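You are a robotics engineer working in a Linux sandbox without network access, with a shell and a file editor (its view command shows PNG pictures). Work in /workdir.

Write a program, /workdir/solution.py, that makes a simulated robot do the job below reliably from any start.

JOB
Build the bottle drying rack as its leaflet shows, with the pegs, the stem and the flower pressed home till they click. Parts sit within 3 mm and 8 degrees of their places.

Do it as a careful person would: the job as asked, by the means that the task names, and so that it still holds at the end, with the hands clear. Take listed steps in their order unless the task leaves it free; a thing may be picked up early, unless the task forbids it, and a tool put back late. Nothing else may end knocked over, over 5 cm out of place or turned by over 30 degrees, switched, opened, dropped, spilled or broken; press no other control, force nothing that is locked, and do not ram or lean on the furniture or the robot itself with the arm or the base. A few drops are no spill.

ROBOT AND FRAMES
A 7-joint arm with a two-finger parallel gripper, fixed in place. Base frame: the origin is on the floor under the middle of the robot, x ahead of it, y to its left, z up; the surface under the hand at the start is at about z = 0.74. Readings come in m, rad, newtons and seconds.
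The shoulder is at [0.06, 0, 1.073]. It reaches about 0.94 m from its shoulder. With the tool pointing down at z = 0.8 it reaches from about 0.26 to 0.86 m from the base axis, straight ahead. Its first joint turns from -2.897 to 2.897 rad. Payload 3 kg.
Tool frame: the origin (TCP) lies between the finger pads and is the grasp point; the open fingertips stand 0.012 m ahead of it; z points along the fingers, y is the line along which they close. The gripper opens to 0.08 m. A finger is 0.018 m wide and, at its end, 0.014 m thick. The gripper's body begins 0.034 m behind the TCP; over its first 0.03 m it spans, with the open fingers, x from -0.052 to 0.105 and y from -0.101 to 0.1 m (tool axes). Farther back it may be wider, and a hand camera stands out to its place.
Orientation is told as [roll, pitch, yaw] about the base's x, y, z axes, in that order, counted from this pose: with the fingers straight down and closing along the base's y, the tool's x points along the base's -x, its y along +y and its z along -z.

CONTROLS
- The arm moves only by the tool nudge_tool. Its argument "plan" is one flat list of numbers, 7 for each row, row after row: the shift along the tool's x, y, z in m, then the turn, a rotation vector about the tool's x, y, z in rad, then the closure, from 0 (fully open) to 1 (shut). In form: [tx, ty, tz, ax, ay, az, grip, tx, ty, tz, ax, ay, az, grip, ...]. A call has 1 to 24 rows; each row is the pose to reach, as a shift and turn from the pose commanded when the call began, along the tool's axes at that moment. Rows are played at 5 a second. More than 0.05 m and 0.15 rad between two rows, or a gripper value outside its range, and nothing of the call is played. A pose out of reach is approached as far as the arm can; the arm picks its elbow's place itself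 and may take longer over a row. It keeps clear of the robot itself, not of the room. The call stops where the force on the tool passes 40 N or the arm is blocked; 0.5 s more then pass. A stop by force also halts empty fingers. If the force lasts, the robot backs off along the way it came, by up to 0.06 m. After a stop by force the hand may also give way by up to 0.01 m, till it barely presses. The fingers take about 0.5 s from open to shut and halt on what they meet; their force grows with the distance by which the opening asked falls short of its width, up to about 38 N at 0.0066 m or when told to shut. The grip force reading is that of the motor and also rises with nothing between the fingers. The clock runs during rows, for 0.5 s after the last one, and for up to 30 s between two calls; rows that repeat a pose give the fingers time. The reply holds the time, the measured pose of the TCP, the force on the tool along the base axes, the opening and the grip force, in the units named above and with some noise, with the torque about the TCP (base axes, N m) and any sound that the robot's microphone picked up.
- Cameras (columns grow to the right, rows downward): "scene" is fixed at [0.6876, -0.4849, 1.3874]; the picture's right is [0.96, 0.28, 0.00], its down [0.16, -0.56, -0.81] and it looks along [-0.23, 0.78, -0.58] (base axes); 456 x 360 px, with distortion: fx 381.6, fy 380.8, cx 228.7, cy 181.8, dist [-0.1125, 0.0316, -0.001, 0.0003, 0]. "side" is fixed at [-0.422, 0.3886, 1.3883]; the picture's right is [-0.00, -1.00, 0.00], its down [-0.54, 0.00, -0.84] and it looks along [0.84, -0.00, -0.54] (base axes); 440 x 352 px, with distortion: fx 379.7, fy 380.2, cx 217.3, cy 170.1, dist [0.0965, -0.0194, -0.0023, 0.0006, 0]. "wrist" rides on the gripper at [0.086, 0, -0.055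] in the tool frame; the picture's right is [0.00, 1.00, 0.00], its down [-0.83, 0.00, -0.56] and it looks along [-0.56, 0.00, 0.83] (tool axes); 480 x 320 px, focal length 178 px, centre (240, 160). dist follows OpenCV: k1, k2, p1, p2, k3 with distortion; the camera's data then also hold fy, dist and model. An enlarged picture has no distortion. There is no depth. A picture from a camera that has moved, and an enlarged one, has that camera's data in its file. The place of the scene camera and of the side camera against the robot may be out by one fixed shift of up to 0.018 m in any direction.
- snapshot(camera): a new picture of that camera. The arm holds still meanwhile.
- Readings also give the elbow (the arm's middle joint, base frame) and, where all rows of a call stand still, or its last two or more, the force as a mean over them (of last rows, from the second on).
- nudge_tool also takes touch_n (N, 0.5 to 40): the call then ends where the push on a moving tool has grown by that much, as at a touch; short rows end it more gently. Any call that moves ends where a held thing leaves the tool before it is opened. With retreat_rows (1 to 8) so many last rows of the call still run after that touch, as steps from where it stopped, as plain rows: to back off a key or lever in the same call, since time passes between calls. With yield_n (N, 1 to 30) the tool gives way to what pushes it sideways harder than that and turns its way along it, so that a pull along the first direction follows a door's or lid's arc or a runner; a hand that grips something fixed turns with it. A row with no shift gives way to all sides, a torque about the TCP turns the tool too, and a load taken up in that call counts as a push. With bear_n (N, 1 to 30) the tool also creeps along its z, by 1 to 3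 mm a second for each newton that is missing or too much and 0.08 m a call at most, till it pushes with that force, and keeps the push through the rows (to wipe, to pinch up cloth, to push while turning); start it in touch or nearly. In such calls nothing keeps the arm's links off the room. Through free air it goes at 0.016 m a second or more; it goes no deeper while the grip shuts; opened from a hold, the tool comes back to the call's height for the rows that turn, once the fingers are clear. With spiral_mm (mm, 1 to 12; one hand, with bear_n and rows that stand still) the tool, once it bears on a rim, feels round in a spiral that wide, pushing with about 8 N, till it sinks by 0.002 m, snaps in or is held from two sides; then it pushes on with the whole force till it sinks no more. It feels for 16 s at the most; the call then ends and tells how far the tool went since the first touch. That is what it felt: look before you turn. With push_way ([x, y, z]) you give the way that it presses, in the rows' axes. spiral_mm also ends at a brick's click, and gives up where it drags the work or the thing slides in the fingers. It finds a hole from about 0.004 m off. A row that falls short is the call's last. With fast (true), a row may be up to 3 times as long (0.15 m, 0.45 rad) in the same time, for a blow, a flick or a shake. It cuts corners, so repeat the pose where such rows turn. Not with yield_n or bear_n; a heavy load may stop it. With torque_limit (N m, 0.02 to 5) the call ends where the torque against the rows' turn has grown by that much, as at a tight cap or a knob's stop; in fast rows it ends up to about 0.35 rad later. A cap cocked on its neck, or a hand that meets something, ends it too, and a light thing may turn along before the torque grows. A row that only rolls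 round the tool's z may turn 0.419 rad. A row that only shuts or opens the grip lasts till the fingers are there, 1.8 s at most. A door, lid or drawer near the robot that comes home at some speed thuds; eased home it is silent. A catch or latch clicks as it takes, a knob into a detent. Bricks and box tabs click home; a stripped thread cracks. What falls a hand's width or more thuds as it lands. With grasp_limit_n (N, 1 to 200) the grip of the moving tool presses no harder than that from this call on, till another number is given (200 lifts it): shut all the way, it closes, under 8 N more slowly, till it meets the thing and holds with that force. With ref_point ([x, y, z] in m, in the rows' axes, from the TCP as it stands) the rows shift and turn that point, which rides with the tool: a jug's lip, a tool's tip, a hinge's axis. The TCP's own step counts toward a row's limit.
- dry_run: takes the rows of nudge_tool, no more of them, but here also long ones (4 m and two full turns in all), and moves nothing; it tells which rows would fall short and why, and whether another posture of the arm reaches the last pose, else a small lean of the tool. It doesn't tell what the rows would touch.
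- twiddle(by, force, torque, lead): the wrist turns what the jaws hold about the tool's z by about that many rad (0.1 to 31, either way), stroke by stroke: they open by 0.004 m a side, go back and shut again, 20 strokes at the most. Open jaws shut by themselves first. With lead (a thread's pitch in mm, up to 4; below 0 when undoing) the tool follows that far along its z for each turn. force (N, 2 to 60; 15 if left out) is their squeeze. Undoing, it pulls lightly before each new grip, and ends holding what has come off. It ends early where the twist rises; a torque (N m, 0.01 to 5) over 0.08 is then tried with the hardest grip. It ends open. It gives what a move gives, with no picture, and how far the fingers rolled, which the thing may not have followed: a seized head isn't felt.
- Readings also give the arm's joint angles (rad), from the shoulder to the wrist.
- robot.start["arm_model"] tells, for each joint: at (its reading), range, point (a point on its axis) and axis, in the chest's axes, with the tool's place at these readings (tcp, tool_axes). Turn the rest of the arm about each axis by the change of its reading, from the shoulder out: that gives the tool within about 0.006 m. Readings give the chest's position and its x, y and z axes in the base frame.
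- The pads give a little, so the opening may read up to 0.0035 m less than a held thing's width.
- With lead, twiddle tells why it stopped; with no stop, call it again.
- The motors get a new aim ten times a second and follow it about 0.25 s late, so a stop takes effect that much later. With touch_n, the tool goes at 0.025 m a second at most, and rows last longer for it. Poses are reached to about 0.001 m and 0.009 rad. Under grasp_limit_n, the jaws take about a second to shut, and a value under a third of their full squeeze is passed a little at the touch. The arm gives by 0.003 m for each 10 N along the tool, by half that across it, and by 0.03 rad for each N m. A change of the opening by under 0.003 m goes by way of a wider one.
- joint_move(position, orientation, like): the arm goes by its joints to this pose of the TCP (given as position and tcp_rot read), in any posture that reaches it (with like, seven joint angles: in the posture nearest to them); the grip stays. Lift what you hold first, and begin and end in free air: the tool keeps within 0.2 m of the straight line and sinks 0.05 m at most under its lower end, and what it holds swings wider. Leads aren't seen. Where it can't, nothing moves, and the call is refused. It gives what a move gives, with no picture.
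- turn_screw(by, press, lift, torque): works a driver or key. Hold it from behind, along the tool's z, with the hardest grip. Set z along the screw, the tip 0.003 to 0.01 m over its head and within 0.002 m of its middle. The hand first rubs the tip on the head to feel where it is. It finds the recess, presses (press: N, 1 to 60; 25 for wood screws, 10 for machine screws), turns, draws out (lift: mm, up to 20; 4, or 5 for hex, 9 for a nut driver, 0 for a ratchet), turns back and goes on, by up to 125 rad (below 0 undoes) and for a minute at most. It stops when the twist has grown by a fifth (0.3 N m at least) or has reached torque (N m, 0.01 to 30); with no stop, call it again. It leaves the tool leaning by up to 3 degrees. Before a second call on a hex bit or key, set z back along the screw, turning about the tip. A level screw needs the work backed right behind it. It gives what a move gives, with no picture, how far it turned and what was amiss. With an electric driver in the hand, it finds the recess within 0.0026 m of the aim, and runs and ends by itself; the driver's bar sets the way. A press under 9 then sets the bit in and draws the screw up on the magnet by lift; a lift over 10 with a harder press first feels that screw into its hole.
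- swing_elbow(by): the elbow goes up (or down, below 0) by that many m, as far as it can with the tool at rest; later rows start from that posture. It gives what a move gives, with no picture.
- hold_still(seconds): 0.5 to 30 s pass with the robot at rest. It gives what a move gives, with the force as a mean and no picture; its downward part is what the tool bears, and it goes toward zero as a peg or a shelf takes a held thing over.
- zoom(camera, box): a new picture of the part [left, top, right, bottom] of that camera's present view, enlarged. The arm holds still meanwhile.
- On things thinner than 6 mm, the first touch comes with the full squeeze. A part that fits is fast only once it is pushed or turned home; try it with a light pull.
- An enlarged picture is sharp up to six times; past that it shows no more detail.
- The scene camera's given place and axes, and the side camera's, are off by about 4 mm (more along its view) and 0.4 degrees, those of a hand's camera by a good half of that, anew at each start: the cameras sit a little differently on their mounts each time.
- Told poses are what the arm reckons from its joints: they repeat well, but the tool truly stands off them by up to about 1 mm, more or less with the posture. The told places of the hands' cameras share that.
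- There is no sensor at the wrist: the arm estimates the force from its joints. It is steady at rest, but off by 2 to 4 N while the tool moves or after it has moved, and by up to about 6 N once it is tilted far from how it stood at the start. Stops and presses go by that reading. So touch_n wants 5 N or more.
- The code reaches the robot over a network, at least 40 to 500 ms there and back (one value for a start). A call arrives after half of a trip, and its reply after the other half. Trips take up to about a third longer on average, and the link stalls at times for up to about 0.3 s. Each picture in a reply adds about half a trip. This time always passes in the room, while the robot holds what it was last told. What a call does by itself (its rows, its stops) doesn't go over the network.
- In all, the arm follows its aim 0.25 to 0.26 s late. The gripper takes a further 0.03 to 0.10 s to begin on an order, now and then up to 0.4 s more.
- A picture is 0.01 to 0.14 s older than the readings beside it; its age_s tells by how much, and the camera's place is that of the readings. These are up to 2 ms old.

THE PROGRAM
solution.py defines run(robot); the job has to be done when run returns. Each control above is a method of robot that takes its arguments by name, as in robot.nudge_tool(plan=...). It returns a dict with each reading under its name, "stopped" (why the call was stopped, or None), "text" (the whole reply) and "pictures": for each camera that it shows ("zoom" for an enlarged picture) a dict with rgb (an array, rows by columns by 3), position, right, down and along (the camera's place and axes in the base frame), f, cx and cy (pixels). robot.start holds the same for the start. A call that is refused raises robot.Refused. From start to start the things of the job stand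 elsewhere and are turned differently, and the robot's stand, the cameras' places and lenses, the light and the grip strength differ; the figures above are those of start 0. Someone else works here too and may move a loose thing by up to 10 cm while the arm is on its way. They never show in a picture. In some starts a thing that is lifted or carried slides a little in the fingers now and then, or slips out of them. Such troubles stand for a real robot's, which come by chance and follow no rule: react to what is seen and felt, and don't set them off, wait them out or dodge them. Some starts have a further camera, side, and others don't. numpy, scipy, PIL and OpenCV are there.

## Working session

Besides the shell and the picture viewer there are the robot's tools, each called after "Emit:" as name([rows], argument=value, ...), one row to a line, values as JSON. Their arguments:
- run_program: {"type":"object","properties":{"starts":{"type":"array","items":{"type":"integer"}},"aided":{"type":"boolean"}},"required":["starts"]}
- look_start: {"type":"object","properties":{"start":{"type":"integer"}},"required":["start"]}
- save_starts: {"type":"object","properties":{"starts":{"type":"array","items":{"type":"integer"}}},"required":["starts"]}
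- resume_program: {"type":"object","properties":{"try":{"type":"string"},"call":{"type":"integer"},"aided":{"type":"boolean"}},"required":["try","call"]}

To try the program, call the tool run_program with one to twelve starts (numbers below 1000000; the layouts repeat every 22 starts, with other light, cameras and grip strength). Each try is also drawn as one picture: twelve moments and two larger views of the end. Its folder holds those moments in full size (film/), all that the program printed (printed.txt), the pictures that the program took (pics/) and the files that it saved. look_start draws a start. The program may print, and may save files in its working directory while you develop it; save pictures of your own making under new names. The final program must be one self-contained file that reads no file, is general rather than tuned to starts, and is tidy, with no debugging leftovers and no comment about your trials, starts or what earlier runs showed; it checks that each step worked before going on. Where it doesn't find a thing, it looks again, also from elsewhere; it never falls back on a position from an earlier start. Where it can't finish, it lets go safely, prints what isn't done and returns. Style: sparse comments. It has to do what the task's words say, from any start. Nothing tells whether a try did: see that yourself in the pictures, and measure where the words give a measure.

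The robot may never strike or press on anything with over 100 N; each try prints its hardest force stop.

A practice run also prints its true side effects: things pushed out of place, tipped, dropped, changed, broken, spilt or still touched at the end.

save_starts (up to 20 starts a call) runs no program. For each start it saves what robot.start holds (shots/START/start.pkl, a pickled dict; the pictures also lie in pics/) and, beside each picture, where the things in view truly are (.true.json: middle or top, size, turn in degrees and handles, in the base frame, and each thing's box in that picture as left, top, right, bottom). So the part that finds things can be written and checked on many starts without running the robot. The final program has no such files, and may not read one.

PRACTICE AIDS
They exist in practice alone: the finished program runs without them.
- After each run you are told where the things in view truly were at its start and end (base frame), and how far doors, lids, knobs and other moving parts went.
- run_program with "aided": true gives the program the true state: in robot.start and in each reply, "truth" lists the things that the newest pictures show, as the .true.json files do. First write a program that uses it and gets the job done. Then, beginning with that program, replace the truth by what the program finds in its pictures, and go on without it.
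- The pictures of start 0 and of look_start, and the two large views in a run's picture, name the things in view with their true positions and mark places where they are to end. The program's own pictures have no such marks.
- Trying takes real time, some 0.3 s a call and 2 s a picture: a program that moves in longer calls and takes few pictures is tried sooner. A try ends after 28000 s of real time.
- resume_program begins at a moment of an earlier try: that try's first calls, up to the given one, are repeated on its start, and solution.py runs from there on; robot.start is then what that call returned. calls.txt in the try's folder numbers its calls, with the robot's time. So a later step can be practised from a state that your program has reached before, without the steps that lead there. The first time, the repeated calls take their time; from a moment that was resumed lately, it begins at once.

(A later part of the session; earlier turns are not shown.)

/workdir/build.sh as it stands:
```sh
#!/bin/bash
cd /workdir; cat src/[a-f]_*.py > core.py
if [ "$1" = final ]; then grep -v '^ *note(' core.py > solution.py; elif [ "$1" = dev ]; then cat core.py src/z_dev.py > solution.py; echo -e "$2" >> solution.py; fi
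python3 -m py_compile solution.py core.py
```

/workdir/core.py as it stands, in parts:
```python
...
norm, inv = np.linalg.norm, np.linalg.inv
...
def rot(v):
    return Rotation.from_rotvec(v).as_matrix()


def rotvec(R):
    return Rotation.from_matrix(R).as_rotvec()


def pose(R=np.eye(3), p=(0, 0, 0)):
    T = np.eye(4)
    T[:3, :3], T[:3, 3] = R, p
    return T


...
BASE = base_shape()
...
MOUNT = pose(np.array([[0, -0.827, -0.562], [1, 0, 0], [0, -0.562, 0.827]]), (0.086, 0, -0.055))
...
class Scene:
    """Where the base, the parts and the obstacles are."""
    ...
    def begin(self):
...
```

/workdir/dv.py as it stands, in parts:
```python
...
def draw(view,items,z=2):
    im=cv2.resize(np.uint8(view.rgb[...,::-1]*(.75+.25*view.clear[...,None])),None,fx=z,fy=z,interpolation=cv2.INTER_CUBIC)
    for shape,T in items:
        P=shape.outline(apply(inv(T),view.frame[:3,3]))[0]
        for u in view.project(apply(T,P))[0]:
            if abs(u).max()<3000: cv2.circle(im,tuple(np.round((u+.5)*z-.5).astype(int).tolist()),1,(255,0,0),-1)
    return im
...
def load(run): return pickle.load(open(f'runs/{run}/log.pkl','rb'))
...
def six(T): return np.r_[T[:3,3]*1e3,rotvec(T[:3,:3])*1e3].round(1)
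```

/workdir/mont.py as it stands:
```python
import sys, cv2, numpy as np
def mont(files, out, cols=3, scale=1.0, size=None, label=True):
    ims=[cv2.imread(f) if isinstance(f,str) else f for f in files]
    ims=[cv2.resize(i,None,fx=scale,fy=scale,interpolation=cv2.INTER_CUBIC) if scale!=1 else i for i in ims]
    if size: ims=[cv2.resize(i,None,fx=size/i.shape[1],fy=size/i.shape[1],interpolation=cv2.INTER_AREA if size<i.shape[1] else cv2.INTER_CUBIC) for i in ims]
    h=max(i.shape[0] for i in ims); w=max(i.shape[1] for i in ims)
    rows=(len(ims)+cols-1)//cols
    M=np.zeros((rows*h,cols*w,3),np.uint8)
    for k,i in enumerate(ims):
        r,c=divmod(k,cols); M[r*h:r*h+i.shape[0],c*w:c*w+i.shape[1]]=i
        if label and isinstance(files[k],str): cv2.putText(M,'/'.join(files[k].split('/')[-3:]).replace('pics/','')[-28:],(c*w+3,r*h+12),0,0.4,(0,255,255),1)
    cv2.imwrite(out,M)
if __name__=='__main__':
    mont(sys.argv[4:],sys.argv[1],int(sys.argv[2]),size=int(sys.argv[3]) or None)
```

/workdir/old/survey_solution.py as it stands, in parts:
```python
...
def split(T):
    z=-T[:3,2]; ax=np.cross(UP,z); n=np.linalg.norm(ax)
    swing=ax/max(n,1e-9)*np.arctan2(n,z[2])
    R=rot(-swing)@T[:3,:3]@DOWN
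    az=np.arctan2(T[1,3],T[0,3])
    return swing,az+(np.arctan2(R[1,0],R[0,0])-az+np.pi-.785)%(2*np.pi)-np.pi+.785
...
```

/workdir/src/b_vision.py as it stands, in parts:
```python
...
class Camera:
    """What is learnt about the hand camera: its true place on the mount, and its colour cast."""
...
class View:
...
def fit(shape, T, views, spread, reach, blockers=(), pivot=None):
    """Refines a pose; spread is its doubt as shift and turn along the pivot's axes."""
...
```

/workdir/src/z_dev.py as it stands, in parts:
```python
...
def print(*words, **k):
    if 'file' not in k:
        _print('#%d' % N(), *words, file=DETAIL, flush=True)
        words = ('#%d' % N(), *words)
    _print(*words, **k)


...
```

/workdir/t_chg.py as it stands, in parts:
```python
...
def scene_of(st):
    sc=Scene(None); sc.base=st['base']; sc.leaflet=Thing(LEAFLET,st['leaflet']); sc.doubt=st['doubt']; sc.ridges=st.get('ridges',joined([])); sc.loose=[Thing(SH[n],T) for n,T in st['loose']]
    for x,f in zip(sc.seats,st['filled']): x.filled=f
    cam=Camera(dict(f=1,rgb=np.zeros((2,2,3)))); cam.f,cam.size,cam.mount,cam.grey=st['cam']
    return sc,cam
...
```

View /workdir/v/a.png

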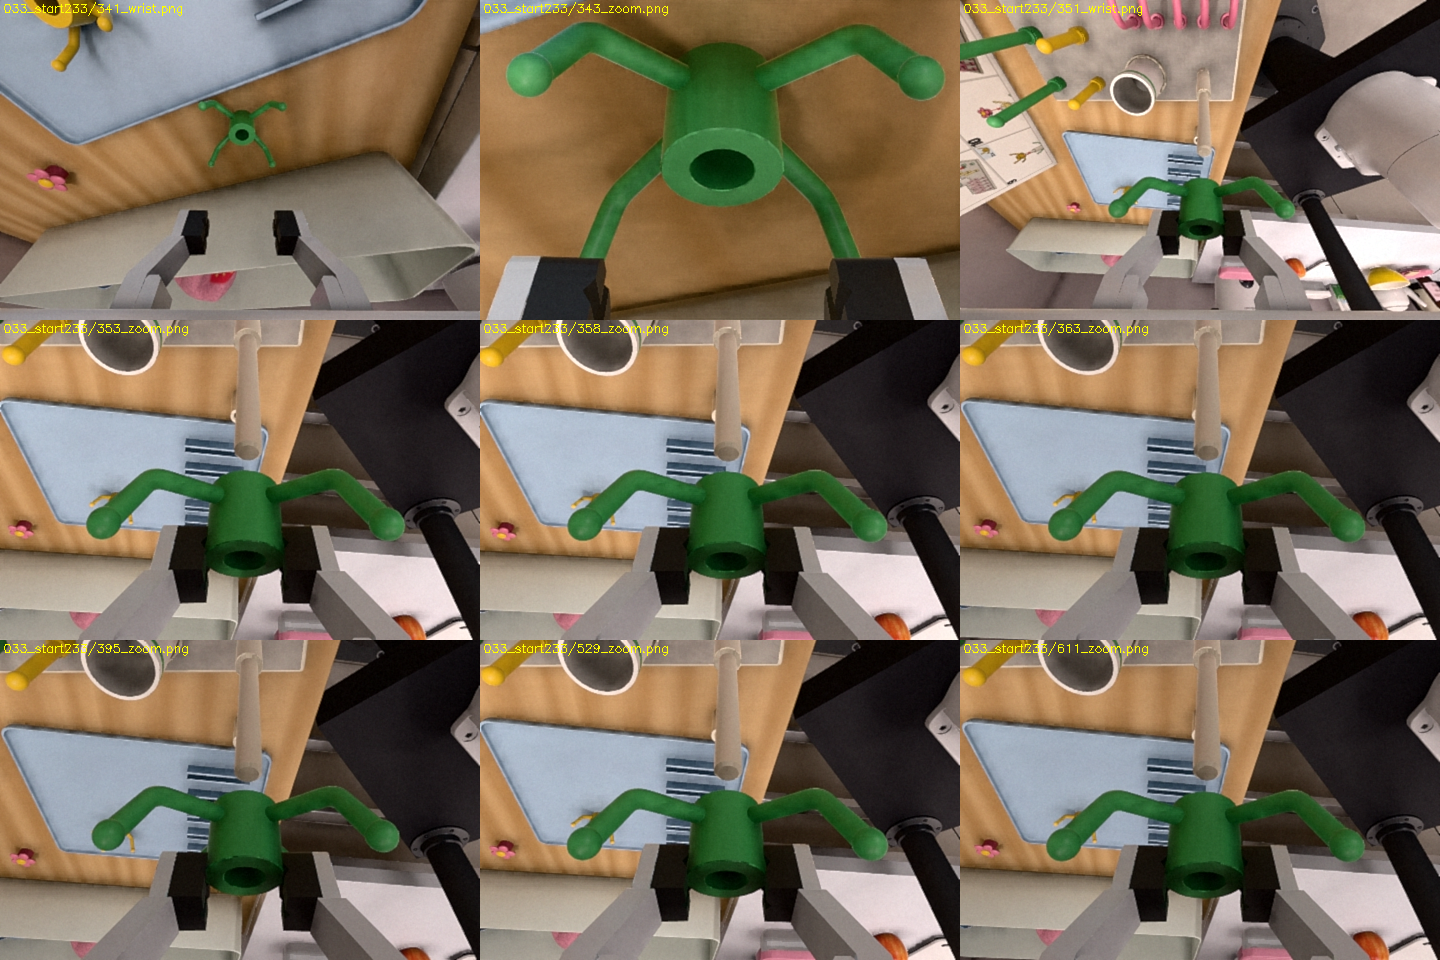

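View /workdir/v/b.png

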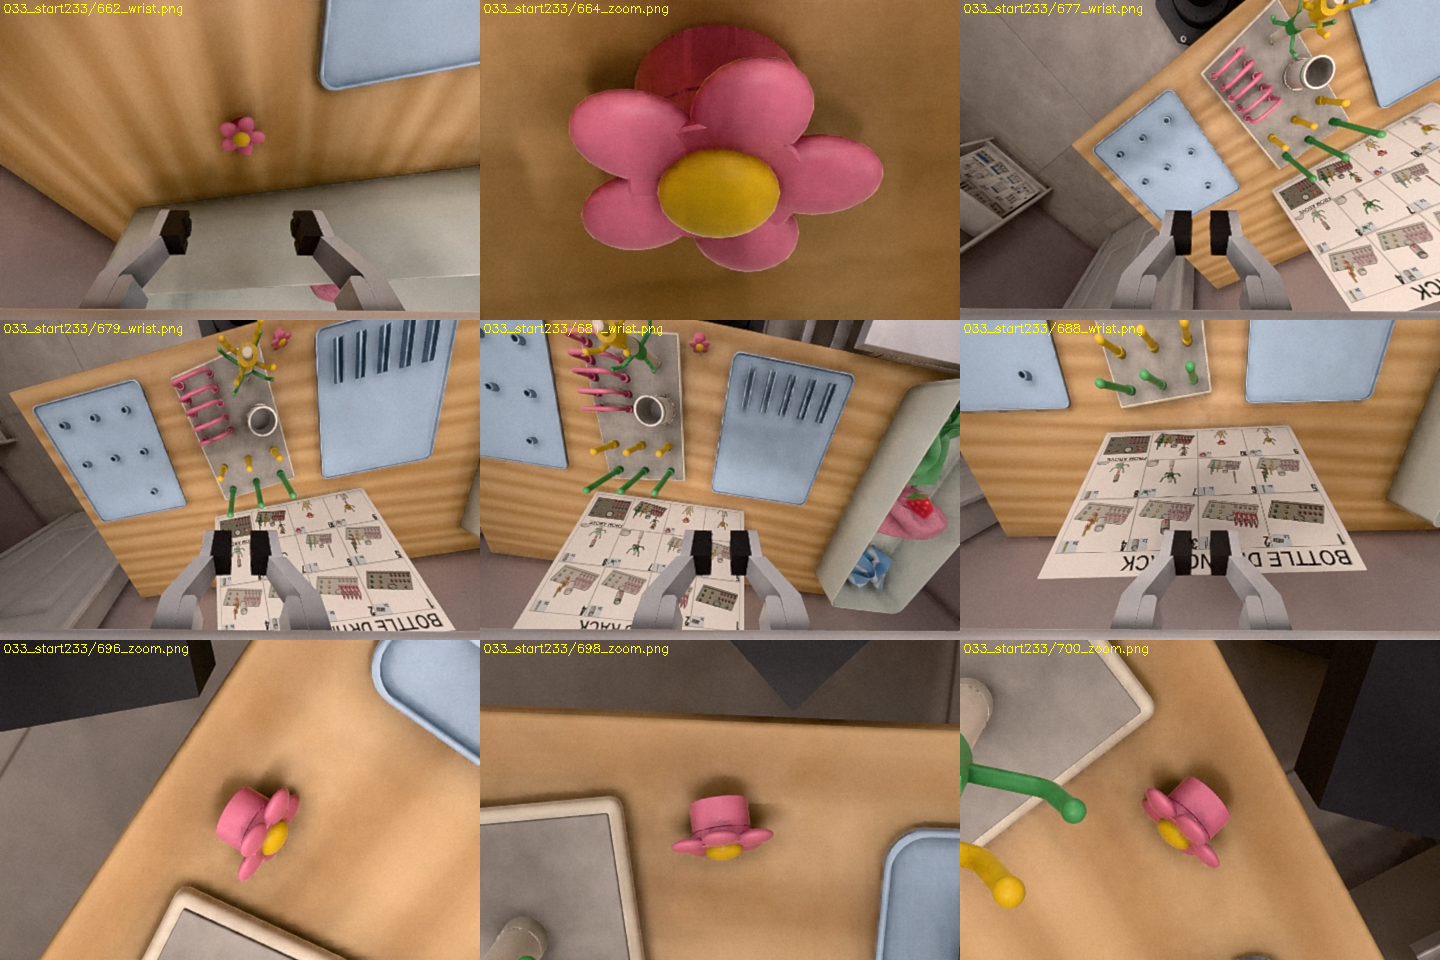

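```bash
cd /workdir && ls runs/033_start225/pics | grep png | tr '\n' ' ' | sed 's/.png//g' | cut -c900-3200; echo; ls runs/033_start230/pics | grep png | tr '\n' ' ' | sed 's/.png//g' | cut -c500-1400; cat t_slide.py
```

```text
384_zoom 391_wrist 393_zoom 399_zoom 402_wrist 404_zoom 412_wrist 416_wrist 418_wrist 420_wrist 423_wrist 428_wrist 430_wrist 432_wrist 435_wrist 442_zoom 445_zoom 447_zoom 450_wrist 452_wrist 454_wrist 456_wrist 458_wrist 460_wrist 462_wrist 464_wrist 466_wrist 471_zoom 473_zoom 475_zoom 481_zoom 483_zoom 485_zoom 488_wrist 490_wrist 492_wrist 494_wrist 496_wrist 498_wrist 500_wrist 502_wrist 504_wrist 511_zoom 513_zoom 515_zoom 518_wrist 520_wrist 522_wrist 524_wrist 526_wrist 528_wrist 530_wrist 532_wrist 534_wrist 541_zoom 543_zoom 545_zoom 548_wrist 550_wrist 552_wrist 554_wrist 556_wrist 560_wrist 562_wrist 564_wrist 566_wrist 573_zoom 575_zoom 577_zoom 580_wrist 582_wrist 584_wrist 586_wrist 588_wrist 590_wrist 592_wrist 594_wrist 596_wrist 603_zoom 605_zoom 607_zoom 610_wrist 612_wrist 614_wrist 616_wrist 618_wrist 620_wrist 622_wrist 624_wrist 626_wrist 633_zoom 635_zoom 637_zoom 640_wrist 642_wrist 644_wrist 646_wrist 648_wrist 650_wrist 652_wrist 654_wrist 656_wrist 661_wrist 663_zoom 682_zoom 684_zoom 686_zoom 690_wrist 692_wrist 694_wrist 696_wrist 698_wrist 700_wrist 702_wrist 704_wrist 706_wrist 710_zoom 712_zoom 714_zoom 718_wrist 720_zoom 737_zoom 739_zoom 741_zoom 744_wrist 746_wrist 749_wrist 751_wrist 753_wrist 755_wrist 757_wrist 759_wrist 761_wrist 764_zoom 766_zoom 768_zoom 773_wrist 775_zoom 786_zoom 788_zoom 790_zoom 793_wrist 795_wrist 797_wrist 799_wrist 801_wrist 803_wrist 805_wrist 807_wrist 809_wrist 812_zoom 814_zoom 816_zoom 821_wrist 824_zoom 835_wrist 837_zoom 845_zoom 847_zoom 849_zoom 853_zoom 855_zoom 857_zoom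 

m 193_wrist 196_zoom 201_zoom 203_wrist 206_zoom 216_wrist 219_wrist 221_wrist 223_wrist 225_wrist 227_wrist 229_wrist 231_wrist 234_wrist 238_zoom 240_zoom 242_zoom 245_wrist 247_zoom 255_wrist 260_wrist 262_wrist 264_wrist 267_wrist 277_zoom 279_zoom 282_zoom 285_wrist 287_wrist 289_wrist 291_wrist 293_wrist 295_wrist 297_wrist 299_wrist 302_wrist 305_zoom 307_zoom 310_zoom 312_wrist 314_zoom 323_wrist 325_zoom 335_wrist 337_zoom 344_wrist 346_zoom 355_wrist 357_zoom 364_wrist 366_zoom 374_wrist 377_zoom 383_wrist 385_zoom 393_wrist 395_zoom 403_wrist 405_zoom 413_wrist 415_zoom 423_wrist 425_zoom 433_wrist 435_zoom 441_wrist 443_zoom 452_wrist 454_zoom 460_wrist 462_zoom 468_zoom 472_wrist 474_zoom 480_wrist 482_zoom 488_zoom 493_wrist 495_zoom 503_wrist 505_zoom 511_zoom 514_wrist 516_zoom 524_wrist 526_zoom 535_zoom 537_zoom 539_zoom 543_zoom 545_zoom 547_zoom 
import sys; sys.path.insert(0,'/workdir')
from dv import *
for run in sys.argv[1:]:
    L=load(run); prev=None; out=[]
    for i,(n,k,r) in enumerate(L):
        if n!='nudge_tool': continue
        T=TT(r)
        if r['grip_force']<15: prev=None; continue
        c=[(norm(apply(inv(T),np.array(x['centre']))[:2]),x) for x in r.get('truth',[]) if 'base' not in x['name'] and norm(np.array(x['centre'])-T[:3,3])<.075]
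        if not c: prev=None; continue
        d,x=min(c,key=lambda a:a[0]); p=apply(inv(T),np.array(x['centre']))
        if prev is not None and prev[0]==x['name'] and norm(p-prev[1])>.003 and 'touch_n' not in k and prev[3]<.03:
            out.append('#%d %s d%s tilt%s>%s w%.1f'%(i,x['name'].split()[0],np.round((p-prev[1])*1e3).astype(int),prev[2],x.get('tilt'),r['grip_width']*1e3))
        prev=(x['name'],p,x.get('tilt'),d)
    print(run,'; '.join(out[:10]))
```

```bash
cd /workdir && P=runs/033_start225/pics; Q=runs/033_start230/pics; python3 mont.py v/a.png 3 480 $P/404_zoom.png $P/412_wrist.png $P/423_wrist.png $P/471_zoom.png $P/475_zoom.png $P/663_zoom.png $Q/247_zoom.png $Q/255_wrist.png $Q/267_wrist.png; python3 t_slide.py $(ls runs | grep -E '^(032|029|028)_')
```

```text
028_start68 
028_start76 
028_start77 
028_start78 
028_start79 #68 plate d[ 0 -3 -2] tilt3>4 w6.4; #110 plate d[-1 -2  3] tilt4>3 w6.4
028_start84 
028_start86 
028_start87 
029_start113 #363 narrow d[ 0 -1 -9] tilt0>0 w38.9
029_start88 #374 spacer d[  2   0 -10] tilt0>0 w39.3
029_start89 #365 narrow d[  1   0 -10] tilt0>0 w38.9
029_start90 #69 plate d[ 0 -1  4] tilt2>3 w6.3; #410 narrow d[  1   1 -10] tilt0>0 w39.0
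029_start92 
029_start93 #358 narrow d[-2  0 -9] tilt0>0 w39.4
029_start94 #139 plate d[0 3 2] tilt2>2 w6.5
029_start98 #365 narrow d[  2   1 -11] tilt0>0 w39.0
032_start102 
032_start103 
032_start106 
032_start112 #373 narrow d[  0   0 -10] tilt0>0 w39.0
032_start114 
032_start95 #417 wide d[2 0 3] tilt2>0 w23.0
032_start96 #372 narrow d[  0   0 -10] tilt0>0 w39.5
032_start97 
```

View /workdir/v/a.png

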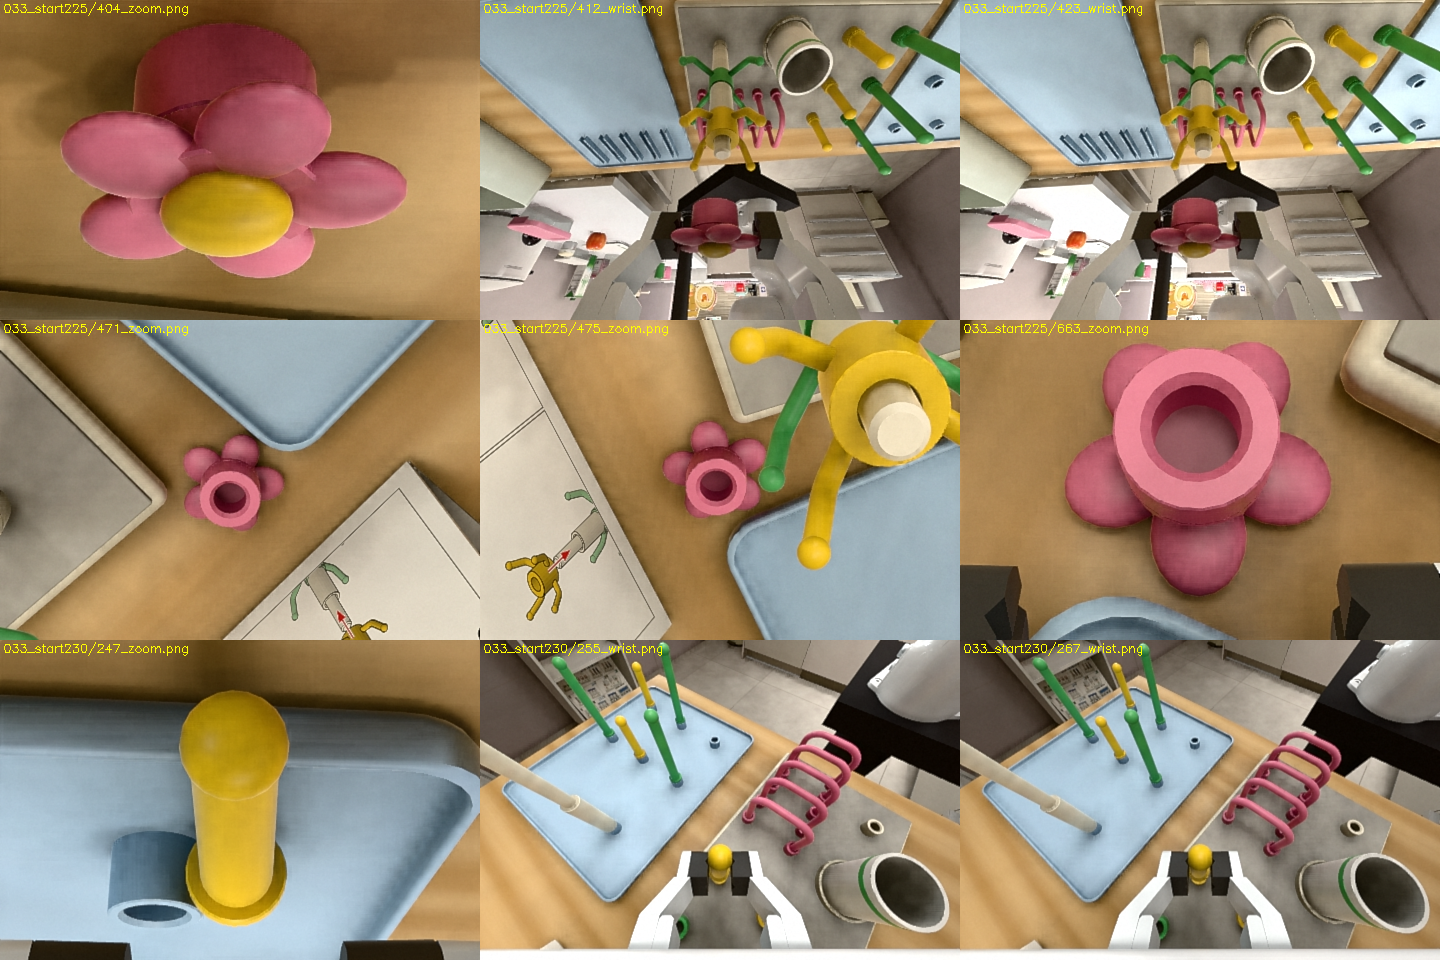

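```bash
cd /workdir && for f in runs/0{1,2,3}*/printed.txt; do grep -H 'left the tool' $f | cut -c1-110; done; echo; cat dv.py; cat t_chg.py; cat t_why.py; cat t_fall.py
```

```text
runs/017_start4/printed.txt:#199 SETBACK stopped in row 9: the held thing left the tool; the commanded pose is
runs/018_start4/printed.txt:#79 SETBACK stopped in row 2: the held thing left the tool; the commanded pose is 
runs/018_start4/printed.txt:#142 SETBACK stopped in row 2: the held thing left the tool; the commanded pose is
runs/018_start4/printed.txt:#204 SETBACK stopped in row 2: the held thing left the tool; the commanded pose is
runs/018_start4/printed.txt:#267 SETBACK stopped in row 2: the held thing left the tool; the commanded pose is
runs/018_start4/printed.txt:#375 SETBACK stopped in row 2: the held thing left the tool; the commanded pose is
runs/018_start4/printed.txt:#445 SETBACK stopped in row 3: the held thing left the tool; the commanded pose is
runs/020_start23/printed.txt:#392 flower: stopped in row 20: the held thing left the tool; the commanded pose 
runs/029_start92/printed.txt:#352 flower: stopped in row 16: the held thing left the tool; the commanded pose 
runs/032_start95/printed.txt:#289 stem: stopped in row 10: the held thing left the tool; the commanded pose is
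runs/032_start97/printed.txt:#367 flower: stopped in row 14: the held thing left the tool; the commanded pose 
runs/033_start225/printed.txt:flower: stopped in row 24: the held thing left the tool; the commanded pose is n
runs/033_start230/printed.txt:short peg: stopped in row 11: the held thing left the tool; the commanded pose i
runs/033_start233/printed.txt:flower: stopped in row 14: the held thing left the tool; the commanded pose is n

import pickle,glob,numpy as np,cv2
from mont import mont
np.set_printoptions(precision=4,suppress=True,linewidth=200)
def survey(s):
    return pickle.load(open(sorted(glob.glob(f'runs/01[3-5]_start{s}/survey.pkl'))[-1],'rb'))
import core
from core import *
def sviews(s,cam):
    S=survey(s); return {k:[View(cam,p,T,w) for t,p,T,w in S['log'] if t==k] for k in('near','far','spin','tilt')},S['truth']
def draw(view,items,z=2):
    im=cv2.resize(np.uint8(view.rgb[...,::-1]*(.75+.25*view.clear[...,None])),None,fx=z,fy=z,interpolation=cv2.INTER_CUBIC)
    for shape,T in items:
        P=shape.outline(apply(inv(T),view.frame[:3,3]))[0]
        for u in view.project(apply(T,P))[0]:
            if abs(u).max()<3000: cv2.circle(im,tuple(np.round((u+.5)*z-.5).astype(int).tolist()),1,(255,0,0),-1)
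    return im
NAMES={'plate hoop':HOOP,'wide branch ring':WIDE,'narrow branch ring':NARROW,'spacer sleeve':SLEEVE,'spoon pot':POT,'short bottle peg':SHORT,'tall bottle peg':TALL,'drying rack base':BASE}
def cviews(s):
    cam=Camera(); cam.mount,cam.grey,B=pickle.load(open('calib.pkl','rb'))[s]
    V,truth=sviews(s,cam); return V['near']+V['far'],B,truth
def cmap(v):
    im=v.colours@np.array([[200,80,255],[0,200,0],[0,220,255],[255,255,255]],np.float32)+v.bare[...,None]*np.array([90,40,0])
    return np.uint8(np.clip(im,0,255))
def TT(r): return pose(Rotation.from_euler('xyz',r['tcp_rot']).as_matrix()@DOWN,r['position'])
def load(run): return pickle.load(open(f'runs/{run}/log.pkl','rb'))
def logviews(L,cam,only=None):
    out={}; last=L[0][2]
    for i,(n,k,r) in enumerate(L):
        if 'position' in r: last=r
        if n in('snapshot','zoom') and k['camera']=='wrist' and (only is None or i in only):
            out[i]=View(cam,list(r['pictures'].values())[0],TT(last),last['grip_width'])
    return out
def tbase(L):
    b=[t for t in L[0][2]['truth'] if 'base' in t['name']][0]; return shift(np.r_[b['centre'][:2],.74])@spin(np.radians(b['yaw']))
def six(T): return np.r_[T[:3,3]*1e3,rotvec(T[:3,:3])*1e3].round(1)
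from dv import *
import sys,time
SH={s.name:s for s in (HOOP,POT,SHORT,TALL,STEM,WIDE,SLEEVE,NARROW,FLOWER)}
def scene_of(st):
    sc=Scene(None); sc.base=st['base']; sc.leaflet=Thing(LEAFLET,st['leaflet']); sc.doubt=st['doubt']; sc.ridges=st.get('ridges',joined([])); sc.loose=[Thing(SH[n],T) for n,T in st['loose']]
    for x,f in zip(sc.seats,st['filled']): x.filled=f
    cam=Camera(dict(f=1,rgb=np.zeros((2,2,3)))); cam.f,cam.size,cam.mount,cam.grey=st['cam']
    return sc,cam
def sweeps(L):
    idx=[i for i,(n,k,r) in enumerate(L) if n=='snapshot']; out=[]; run=[]
    for i in idx:
        if run and any(L[j][0]=='zoom' for j in range(run[-1],i)) or run and i-run[-1]>4: 
            if len(run)>=9: out.append(run[-9:])
            run=[]
        run.append(i)
    if len(run)>=9: out.append(run[-9:])
    return out
if __name__=='__main__':
  ims=[]
  for run in sys.argv[1:]:
    L=load(run); S=pickle.load(open(f'runs/{run}/states.pkl','rb')); n=min(k for k,v in S.items() if v[0]=='regroup' and k>100 and k!=299 and v[1]['held'] and v[1]['held'][0]!='stem'); sc,cam=scene_of(S[n][1]); shape=SH[S[n][1]['held'][0]]
    sw=sweeps(L); a=sw[0]; b=[x for x in sw if x[0]>n][0]; V=logviews(L,cam,a+b); print(run,n,shape.name,L[n][2]['position'],a,b)
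    views=[V[j].since(V[i]).without(sc.known()) for i,j in zip(a,b)]
    t0=time.time(); vol=Volume(views,spin(heading(sc.base[:3,3]))@shift(X*.56),(.85,1.5)); sc.map_table(vol); print(np.round(vol.blobs(shape.colour,5),3),time.time()-t0)
    for k in (2,): ims+=[np.uint8(views[k].rgb[...,::-1]),np.uint8(255*(views[k].colours[...,shape.colour]*.8+.2*(1-views[k].clear)))[...,None].repeat(3,2)]
  cv2.imwrite('v/a.png',np.vstack([np.hstack(ims[i:i+2]) for i in range(0,len(ims),2)]))
from t_fall import *
from collections import Counter
def why(site,tool,opening):
    tilt,yaw=posture(tool)
    if abs(yaw)>2.65: return 'yaw'
    if norm(tilt)>1.3: return 'tilt'
    if lowest(tool,hand_boxes(opening)[:6])<site.floor: return 'floor'
    if max(norm(stretch(T)) for T in (tool,raised(tool,.12)))>FARTHEST: return 'far'
    if norm(stretch(tool)[:2])<NEAREST: return 'near'
    g=np.array([room(T,opening,site.points,site.floor) for T in [tool,backed(tool,APPROACH)]]).min(0)
    if g[0]<.0004: return 'finger%d'%(g[0]*1e3)
    if g[1]<.001:
        if room(tool,opening,site.points[:0],site.floor)[1]<.001: return 'bodyfloor'
        q=apply(inv(tool),site.points); d=[box_distance([b],q).min(initial=1) for b in hand_boxes(opening)[6:]]
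        return 'body%d'%np.argmin(d) if min(d)<.001 else 'arm/backed'
    return 'ok'
if __name__=='__main__':
 for a in sys.argv[1:]:
  run,n=a.split(':'); sc=case(run,int(n))
  for th in [t for t in sc.loose if lean(t.pose)>.5]:
    seat=next(s for s in sc.seats if s.shape is th.shape and not s.filled); site=pick_site(sc,th); t0=time.time()
    print('==',a,th.shape.name,th.middle.round(3),th.pose[:3,2].round(2),'low %.3f'%th.skin[:,2].min(),site.floor)
    O=offers(th,site.floor); W=[why(site,P[0]@g.local,g.opening) for g,P in O]
    print('   all',Counter(W).most_common(9))
    D=[(g,w) for (g,P),w in zip(O,W) if abs(pitch(g))<1.3]
    print('   steep',Counter(w for g,w in D).most_common(9))
    for g,w in sorted([x for x in D if x[1]=='ok'],key=lambda x:abs(pitch(x[0])))[:3]:
        home=sc.base@seat.local; ps=Site(sc,home[None,:3,3])
        print('   ',g.point,'p %.2f'%pitch(g),Counter(why(ps,home@t@g.local,g.loosened) for t in th.shape.symmetries()).most_common(6))
from t_chg import *
def case(run,n):
    S=pickle.load(open(f'runs/{run}/states.pkl','rb')); st=S[n][1]; sc,cam=scene_of(st); sc.free=st['free']; return sc
def pitch(g): return np.arccos(-g.local[2,2])*np.sign(g.local[2,0])
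def plan(sc,th,seat):
    t0=time.time(); later=lambda g: placing(sc,seat,inv(g.local),g.loosened)[0]
    c=choose(sc,[th],later); kind='direct'
    if not c:
        c=removal(sc,[th]); kind='lay'; later=lambda g: laying(sc,Thing(th.shape,inv(g.local)),g.opening)[0]
    if not c: return 'NONE %.0fs'%(time.time()-t0),None
    _,T,g=c; tool=T@g.local; site=pick_site(sc,th)
    return '%s pt %s w%.3f rel %.2f tilt %.2f g %.2f pick %.2f later %.2f room %s %.0fs'%(kind,g.point.round(3),g.width,pitch(g),norm(posture(tool)[0]),g.cost,site.cost(tool,g.opening,APPROACH),later(g),np.round(room(tool,g.opening,site.points,site.floor),3),time.time()-t0),c
if __name__=='__main__':
 for a in sys.argv[1:]:
  run,n=a.split(':'); sc=case(run,int(n))
  for th in [t for t in sc.loose if lean(t.pose)>.5]:
    seat=next(s for s in sc.seats if s.shape is th.shape and not s.filled)
    print('==',a,th.shape.name,th.middle.round(3),th.pose[:3,2].round(2),'low %.3f'%th.skin[:,2].min(),plan(sc,th,seat)[0],flush=True)
```

```bash
cd /workdir && cat t_rand.py && cat > t_pics.py <<'EOF'
from t_fall import *
import json,os,glob
from PIL import Image
def pic(run,n):
    f=glob.glob(f'runs/{run}/pics/{n:03d}_*.json'); f=[x for x in f if 'wrist' in x or 'zoom' in x][0]
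    d=json.load(open(f)); d['rgb']=np.array(Image.open(f[:-5]+'.png').convert('RGB')); return d
def tool_of(d):
    R=np.array([d['right'],d['down'],d['along']]).T
    return pose(rot(rotvec(R)),d['position'])@inv(MOUNT)
def numbers(run): return sorted(int(os.path.basename(f)[:-4].split('_')[0]) for f in glob.glob(f'runs/{run}/pics/*.png') if ('wrist' in f or 'zoom' in f))[1:]
class FakeArm:
    def __init__(s,run):
        s.run,s.queue=run,numbers(run); d=pic(run,0); s.camera=Camera(d); s.tool=s.aim=tool_of(d); s.width=.08
    def rise(s): pass
    def unwind(s,*a): pass
    def move(s,*a,**k): pass
    def view(s,n,width=None):
        d=pic(s.run,n); s.tool=tool_of(d); return View(s.camera,d,s.tool,s.width if width is None else width)
    def look(s,points=None): return s.view(s.queue.pop(0))
def begun(run):
    arm=FakeArm(run); sc=Scene(arm); f=f'runs/{run}/begun.pkl'
    if os.path.exists(f):
        st=pickle.load(open(f,'rb')); sc,arm.camera=scene_of(st); sc.arm=arm; sc.free,sc.azimuth=st['free'],st['azimuth']; sc.first_views=[arm.view(n) for n in st['first']]; return sc
    q=list(arm.queue); sc.begin(); c=arm.camera
    z=next(i for i,n in enumerate(q) if glob.glob(f'runs/{run}/pics/{n:03d}_zoom.png'))
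    pickle.dump(dict(cam=(c.f,c.size,c.mount,c.grey),base=sc.base,leaflet=sc.leaflet.pose,doubt=sc.doubt,ridges=sc.ridges,azimuth=sc.azimuth,free=sc.free,loose=[(t.shape.name,t.pose) for t in sc.loose],filled=[False]*17,first=q[z-9:z]),open(f,'wb'))
    return sc
if __name__=='__main__':
    for run in sys.argv[1:]:
        sc=begun(run); print(run,six(sc.base),six(sc.arm.camera.mount),sc.arm.camera.grey,sc.free)
EOF
./build.sh; sed -i 's/^from core import \*/from core import *\ncore.note=getattr(core,"note",lambda *a:None); core.six=lambda T:0/' dv.py; grep -n 'note' dv.py; time python3 t_pics.py 033_start233 033_start225 033_start230
```

```text
from t_top import *
from collections import Counter
# random resting poses in recorded scenes
def rest(shape,r):
    k=r.uniform()
    if shape in (HOOP,): R=spin(TURN/4*r.choice([-1,1]),Y)
    elif shape in (SHORT,TALL): R=spin(TURN/4+0.0025/(shape.height-.02),Y)
    elif shape is STEM: R=spin(TURN/4+.03,Y)
    elif shape in (POT,SLEEVE): R=spin(TURN/4,Y)
    elif shape in (WIDE,NARROW): R=spin(1.05,Y) if k<.5 else spin(np.pi,Y)
    else: R=spin(1.19,Y)@spin(np.pi) if k<.5 else spin(np.pi-.28,Y)
    return spin(r.uniform(0,TURN))@R
def scene_at(run,i):
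    S=pickle.load(open(f'runs/{run}/states.pkl','rb')); n=[k for k in sorted(S) if S[k][0]=='install' and sum(S[k][1]['filled'])==i][0]
    return case(run,n),S[n][1]
if __name__=='__main__':
  r=np.random.default_rng(int(sys.argv[1])); runs=['028_start%d'%s for s in (77,78,79,84,86,87)]+['026_start%d'%s for s in (29,36,37,38,39,41)]; C=Counter()
  for it in range(int(sys.argv[2])):
    i=r.choice(eval(sys.argv[3])) if len(sys.argv)>3 else r.integers(17); run=r.choice(runs); sc,st=scene_at(run,i); seat=sc.seats[i]; shape=seat.shape
    a,b=st['held'][3][:3,3],(sc.base@seat.local)[:3,3]; others=sc.points(); tree=cKDTree(others[others[:,2]>.762])
    for _ in range(200):
        T=rest(shape,r); p=a+(b-a)*r.uniform()+r.normal(size=3)*.04; T=shift(p-apply(T,shape.middle))@T; sk=apply(T,shape.skin)
        on=(abs(apply(inv(sc.base),sk)[:,:2])<[.16,.1]).all(1)
        if on.any() and not on.all(): continue
        T=raised(T,TABLE+PLATE*on.all()+.002*r.uniform(0,2)*(not on.all())-sk[:,2].min()); th=Thing(shape,T)
        if tree.query(th.skin)[0].min()>.003: break
    sc.loose.append(th); txt,c=plan(sc,th,seat); res=txt.split()[0]
    if res=='lay':
        _,T,g=c; sc.loose.remove(th); held=Thing(shape,inv(g.local)); tool=laying(sc,held,g.opening)[1]; T=tool@held.pose; l=lean(T)
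        if shape in (HOOP,SHORT,TALL,STEM):
            T=raised(T,TABLE+.003-apply(T,shape.skin)[:,2].min()); th=Thing(shape,T); sc.loose.append(th); t2=plan(sc,th,seat)[0]; txt+='\n        then '+t2; res+='+'+t2.split()[0]
        else: txt+=' -> lean %.0f'%np.degrees(l)
    C[shape.name,res]+=1; print(it,run,i,shape.name,'base' if on.all() else 'table','lean %.0f'%np.degrees(lean(th.pose)),txt,flush=True)
  print(sorted(C.items()))
8:core.note=getattr(core,"note",lambda *a:None); core.six=lambda T:0
033_start233 [415.  262.1 740.    1.8  -2.8 915.4] [-0.1  1.2  1.2  1.7 -5.1 -2.5] [1.111  1.     0.9219] [0.2561 0.4861 0.74  ]
033_start225 [ 431.6  346.4  740.    -0.9   -0.1 -893.2] [ 1.4  1.6  5.8 -0.6 -0.5  1.3] [1.0627 1.     0.894 ] [0.2407 0.5805 0.74  ]
033_start230 [532.9 -52.8 740.   -2.1  -0.8 -48.3] [-0.1  0.3 -0.7  1.6  1.2  0.4] [1.0402 1.     0.9201] [0.5685 0.3089 0.74  ]
real	1m16.188s
user	1m56.348s
sys	0m1.664s
```

```bash
cd /workdir && cat > t_c233.py <<'EOF'
from t_pics import *
run=sys.argv[1]; sc=begun(run); arm=sc.arm; q=numbers(run); z=[n for n in q if glob.glob(f'runs/{run}/pics/{n:03d}_zoom.png')][:6]
V=[arm.view(n) for n in z]+sc.first_views[5:]
ims=[]
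for v in V:
    T,ql=fit(BASE,sc.base,[v],[.002,.002,.002,.003,.003,.01],.004); print(round(fit(BASE,sc.base,[v],[.0005]*6,.002)[1],2),round(ql,2),six(inv(sc.base)@T))
    ims.append(draw(v,[(BASE,sc.base)]))
mont(ims[:6],'v/a.png',2,size=800)
EOF
python3 t_c233.py 033_start233
```

```text
0.86 0.86 [-0.1 -0.1 -0.1  0.5 -0.8 -0.2]
0.85 0.85 [-0.1 -0.2  0.1  1.2 -0.5  0.6]
0.87 0.87 [ 0.   0.   0.2 -2.5 -0.7  0.4]
0.84 0.84 [ 0.2 -0.1  0.   0.6 -0.5 -0.1]
0.87 0.87 [-0.1  0.1  0.1 -0.1 -0.5  0.3]
0.86 0.86 [-0.   0.2  0.1  1.  -0.6  0.1]
0.73 0.73 [ 1.1 -0.  -0.9 -0.4  0.3  2.8]
0.64 0.64 [ 0.9 -0.9  0.2  0.1  0.1  4.5]
0.7 0.7 [ 0.3 -0.3  0.4 -0.2  0.4 -1.4]
0.65 0.66 [ 0.4 -0.3 -0.4  0.1  0.2 -1. ]
```

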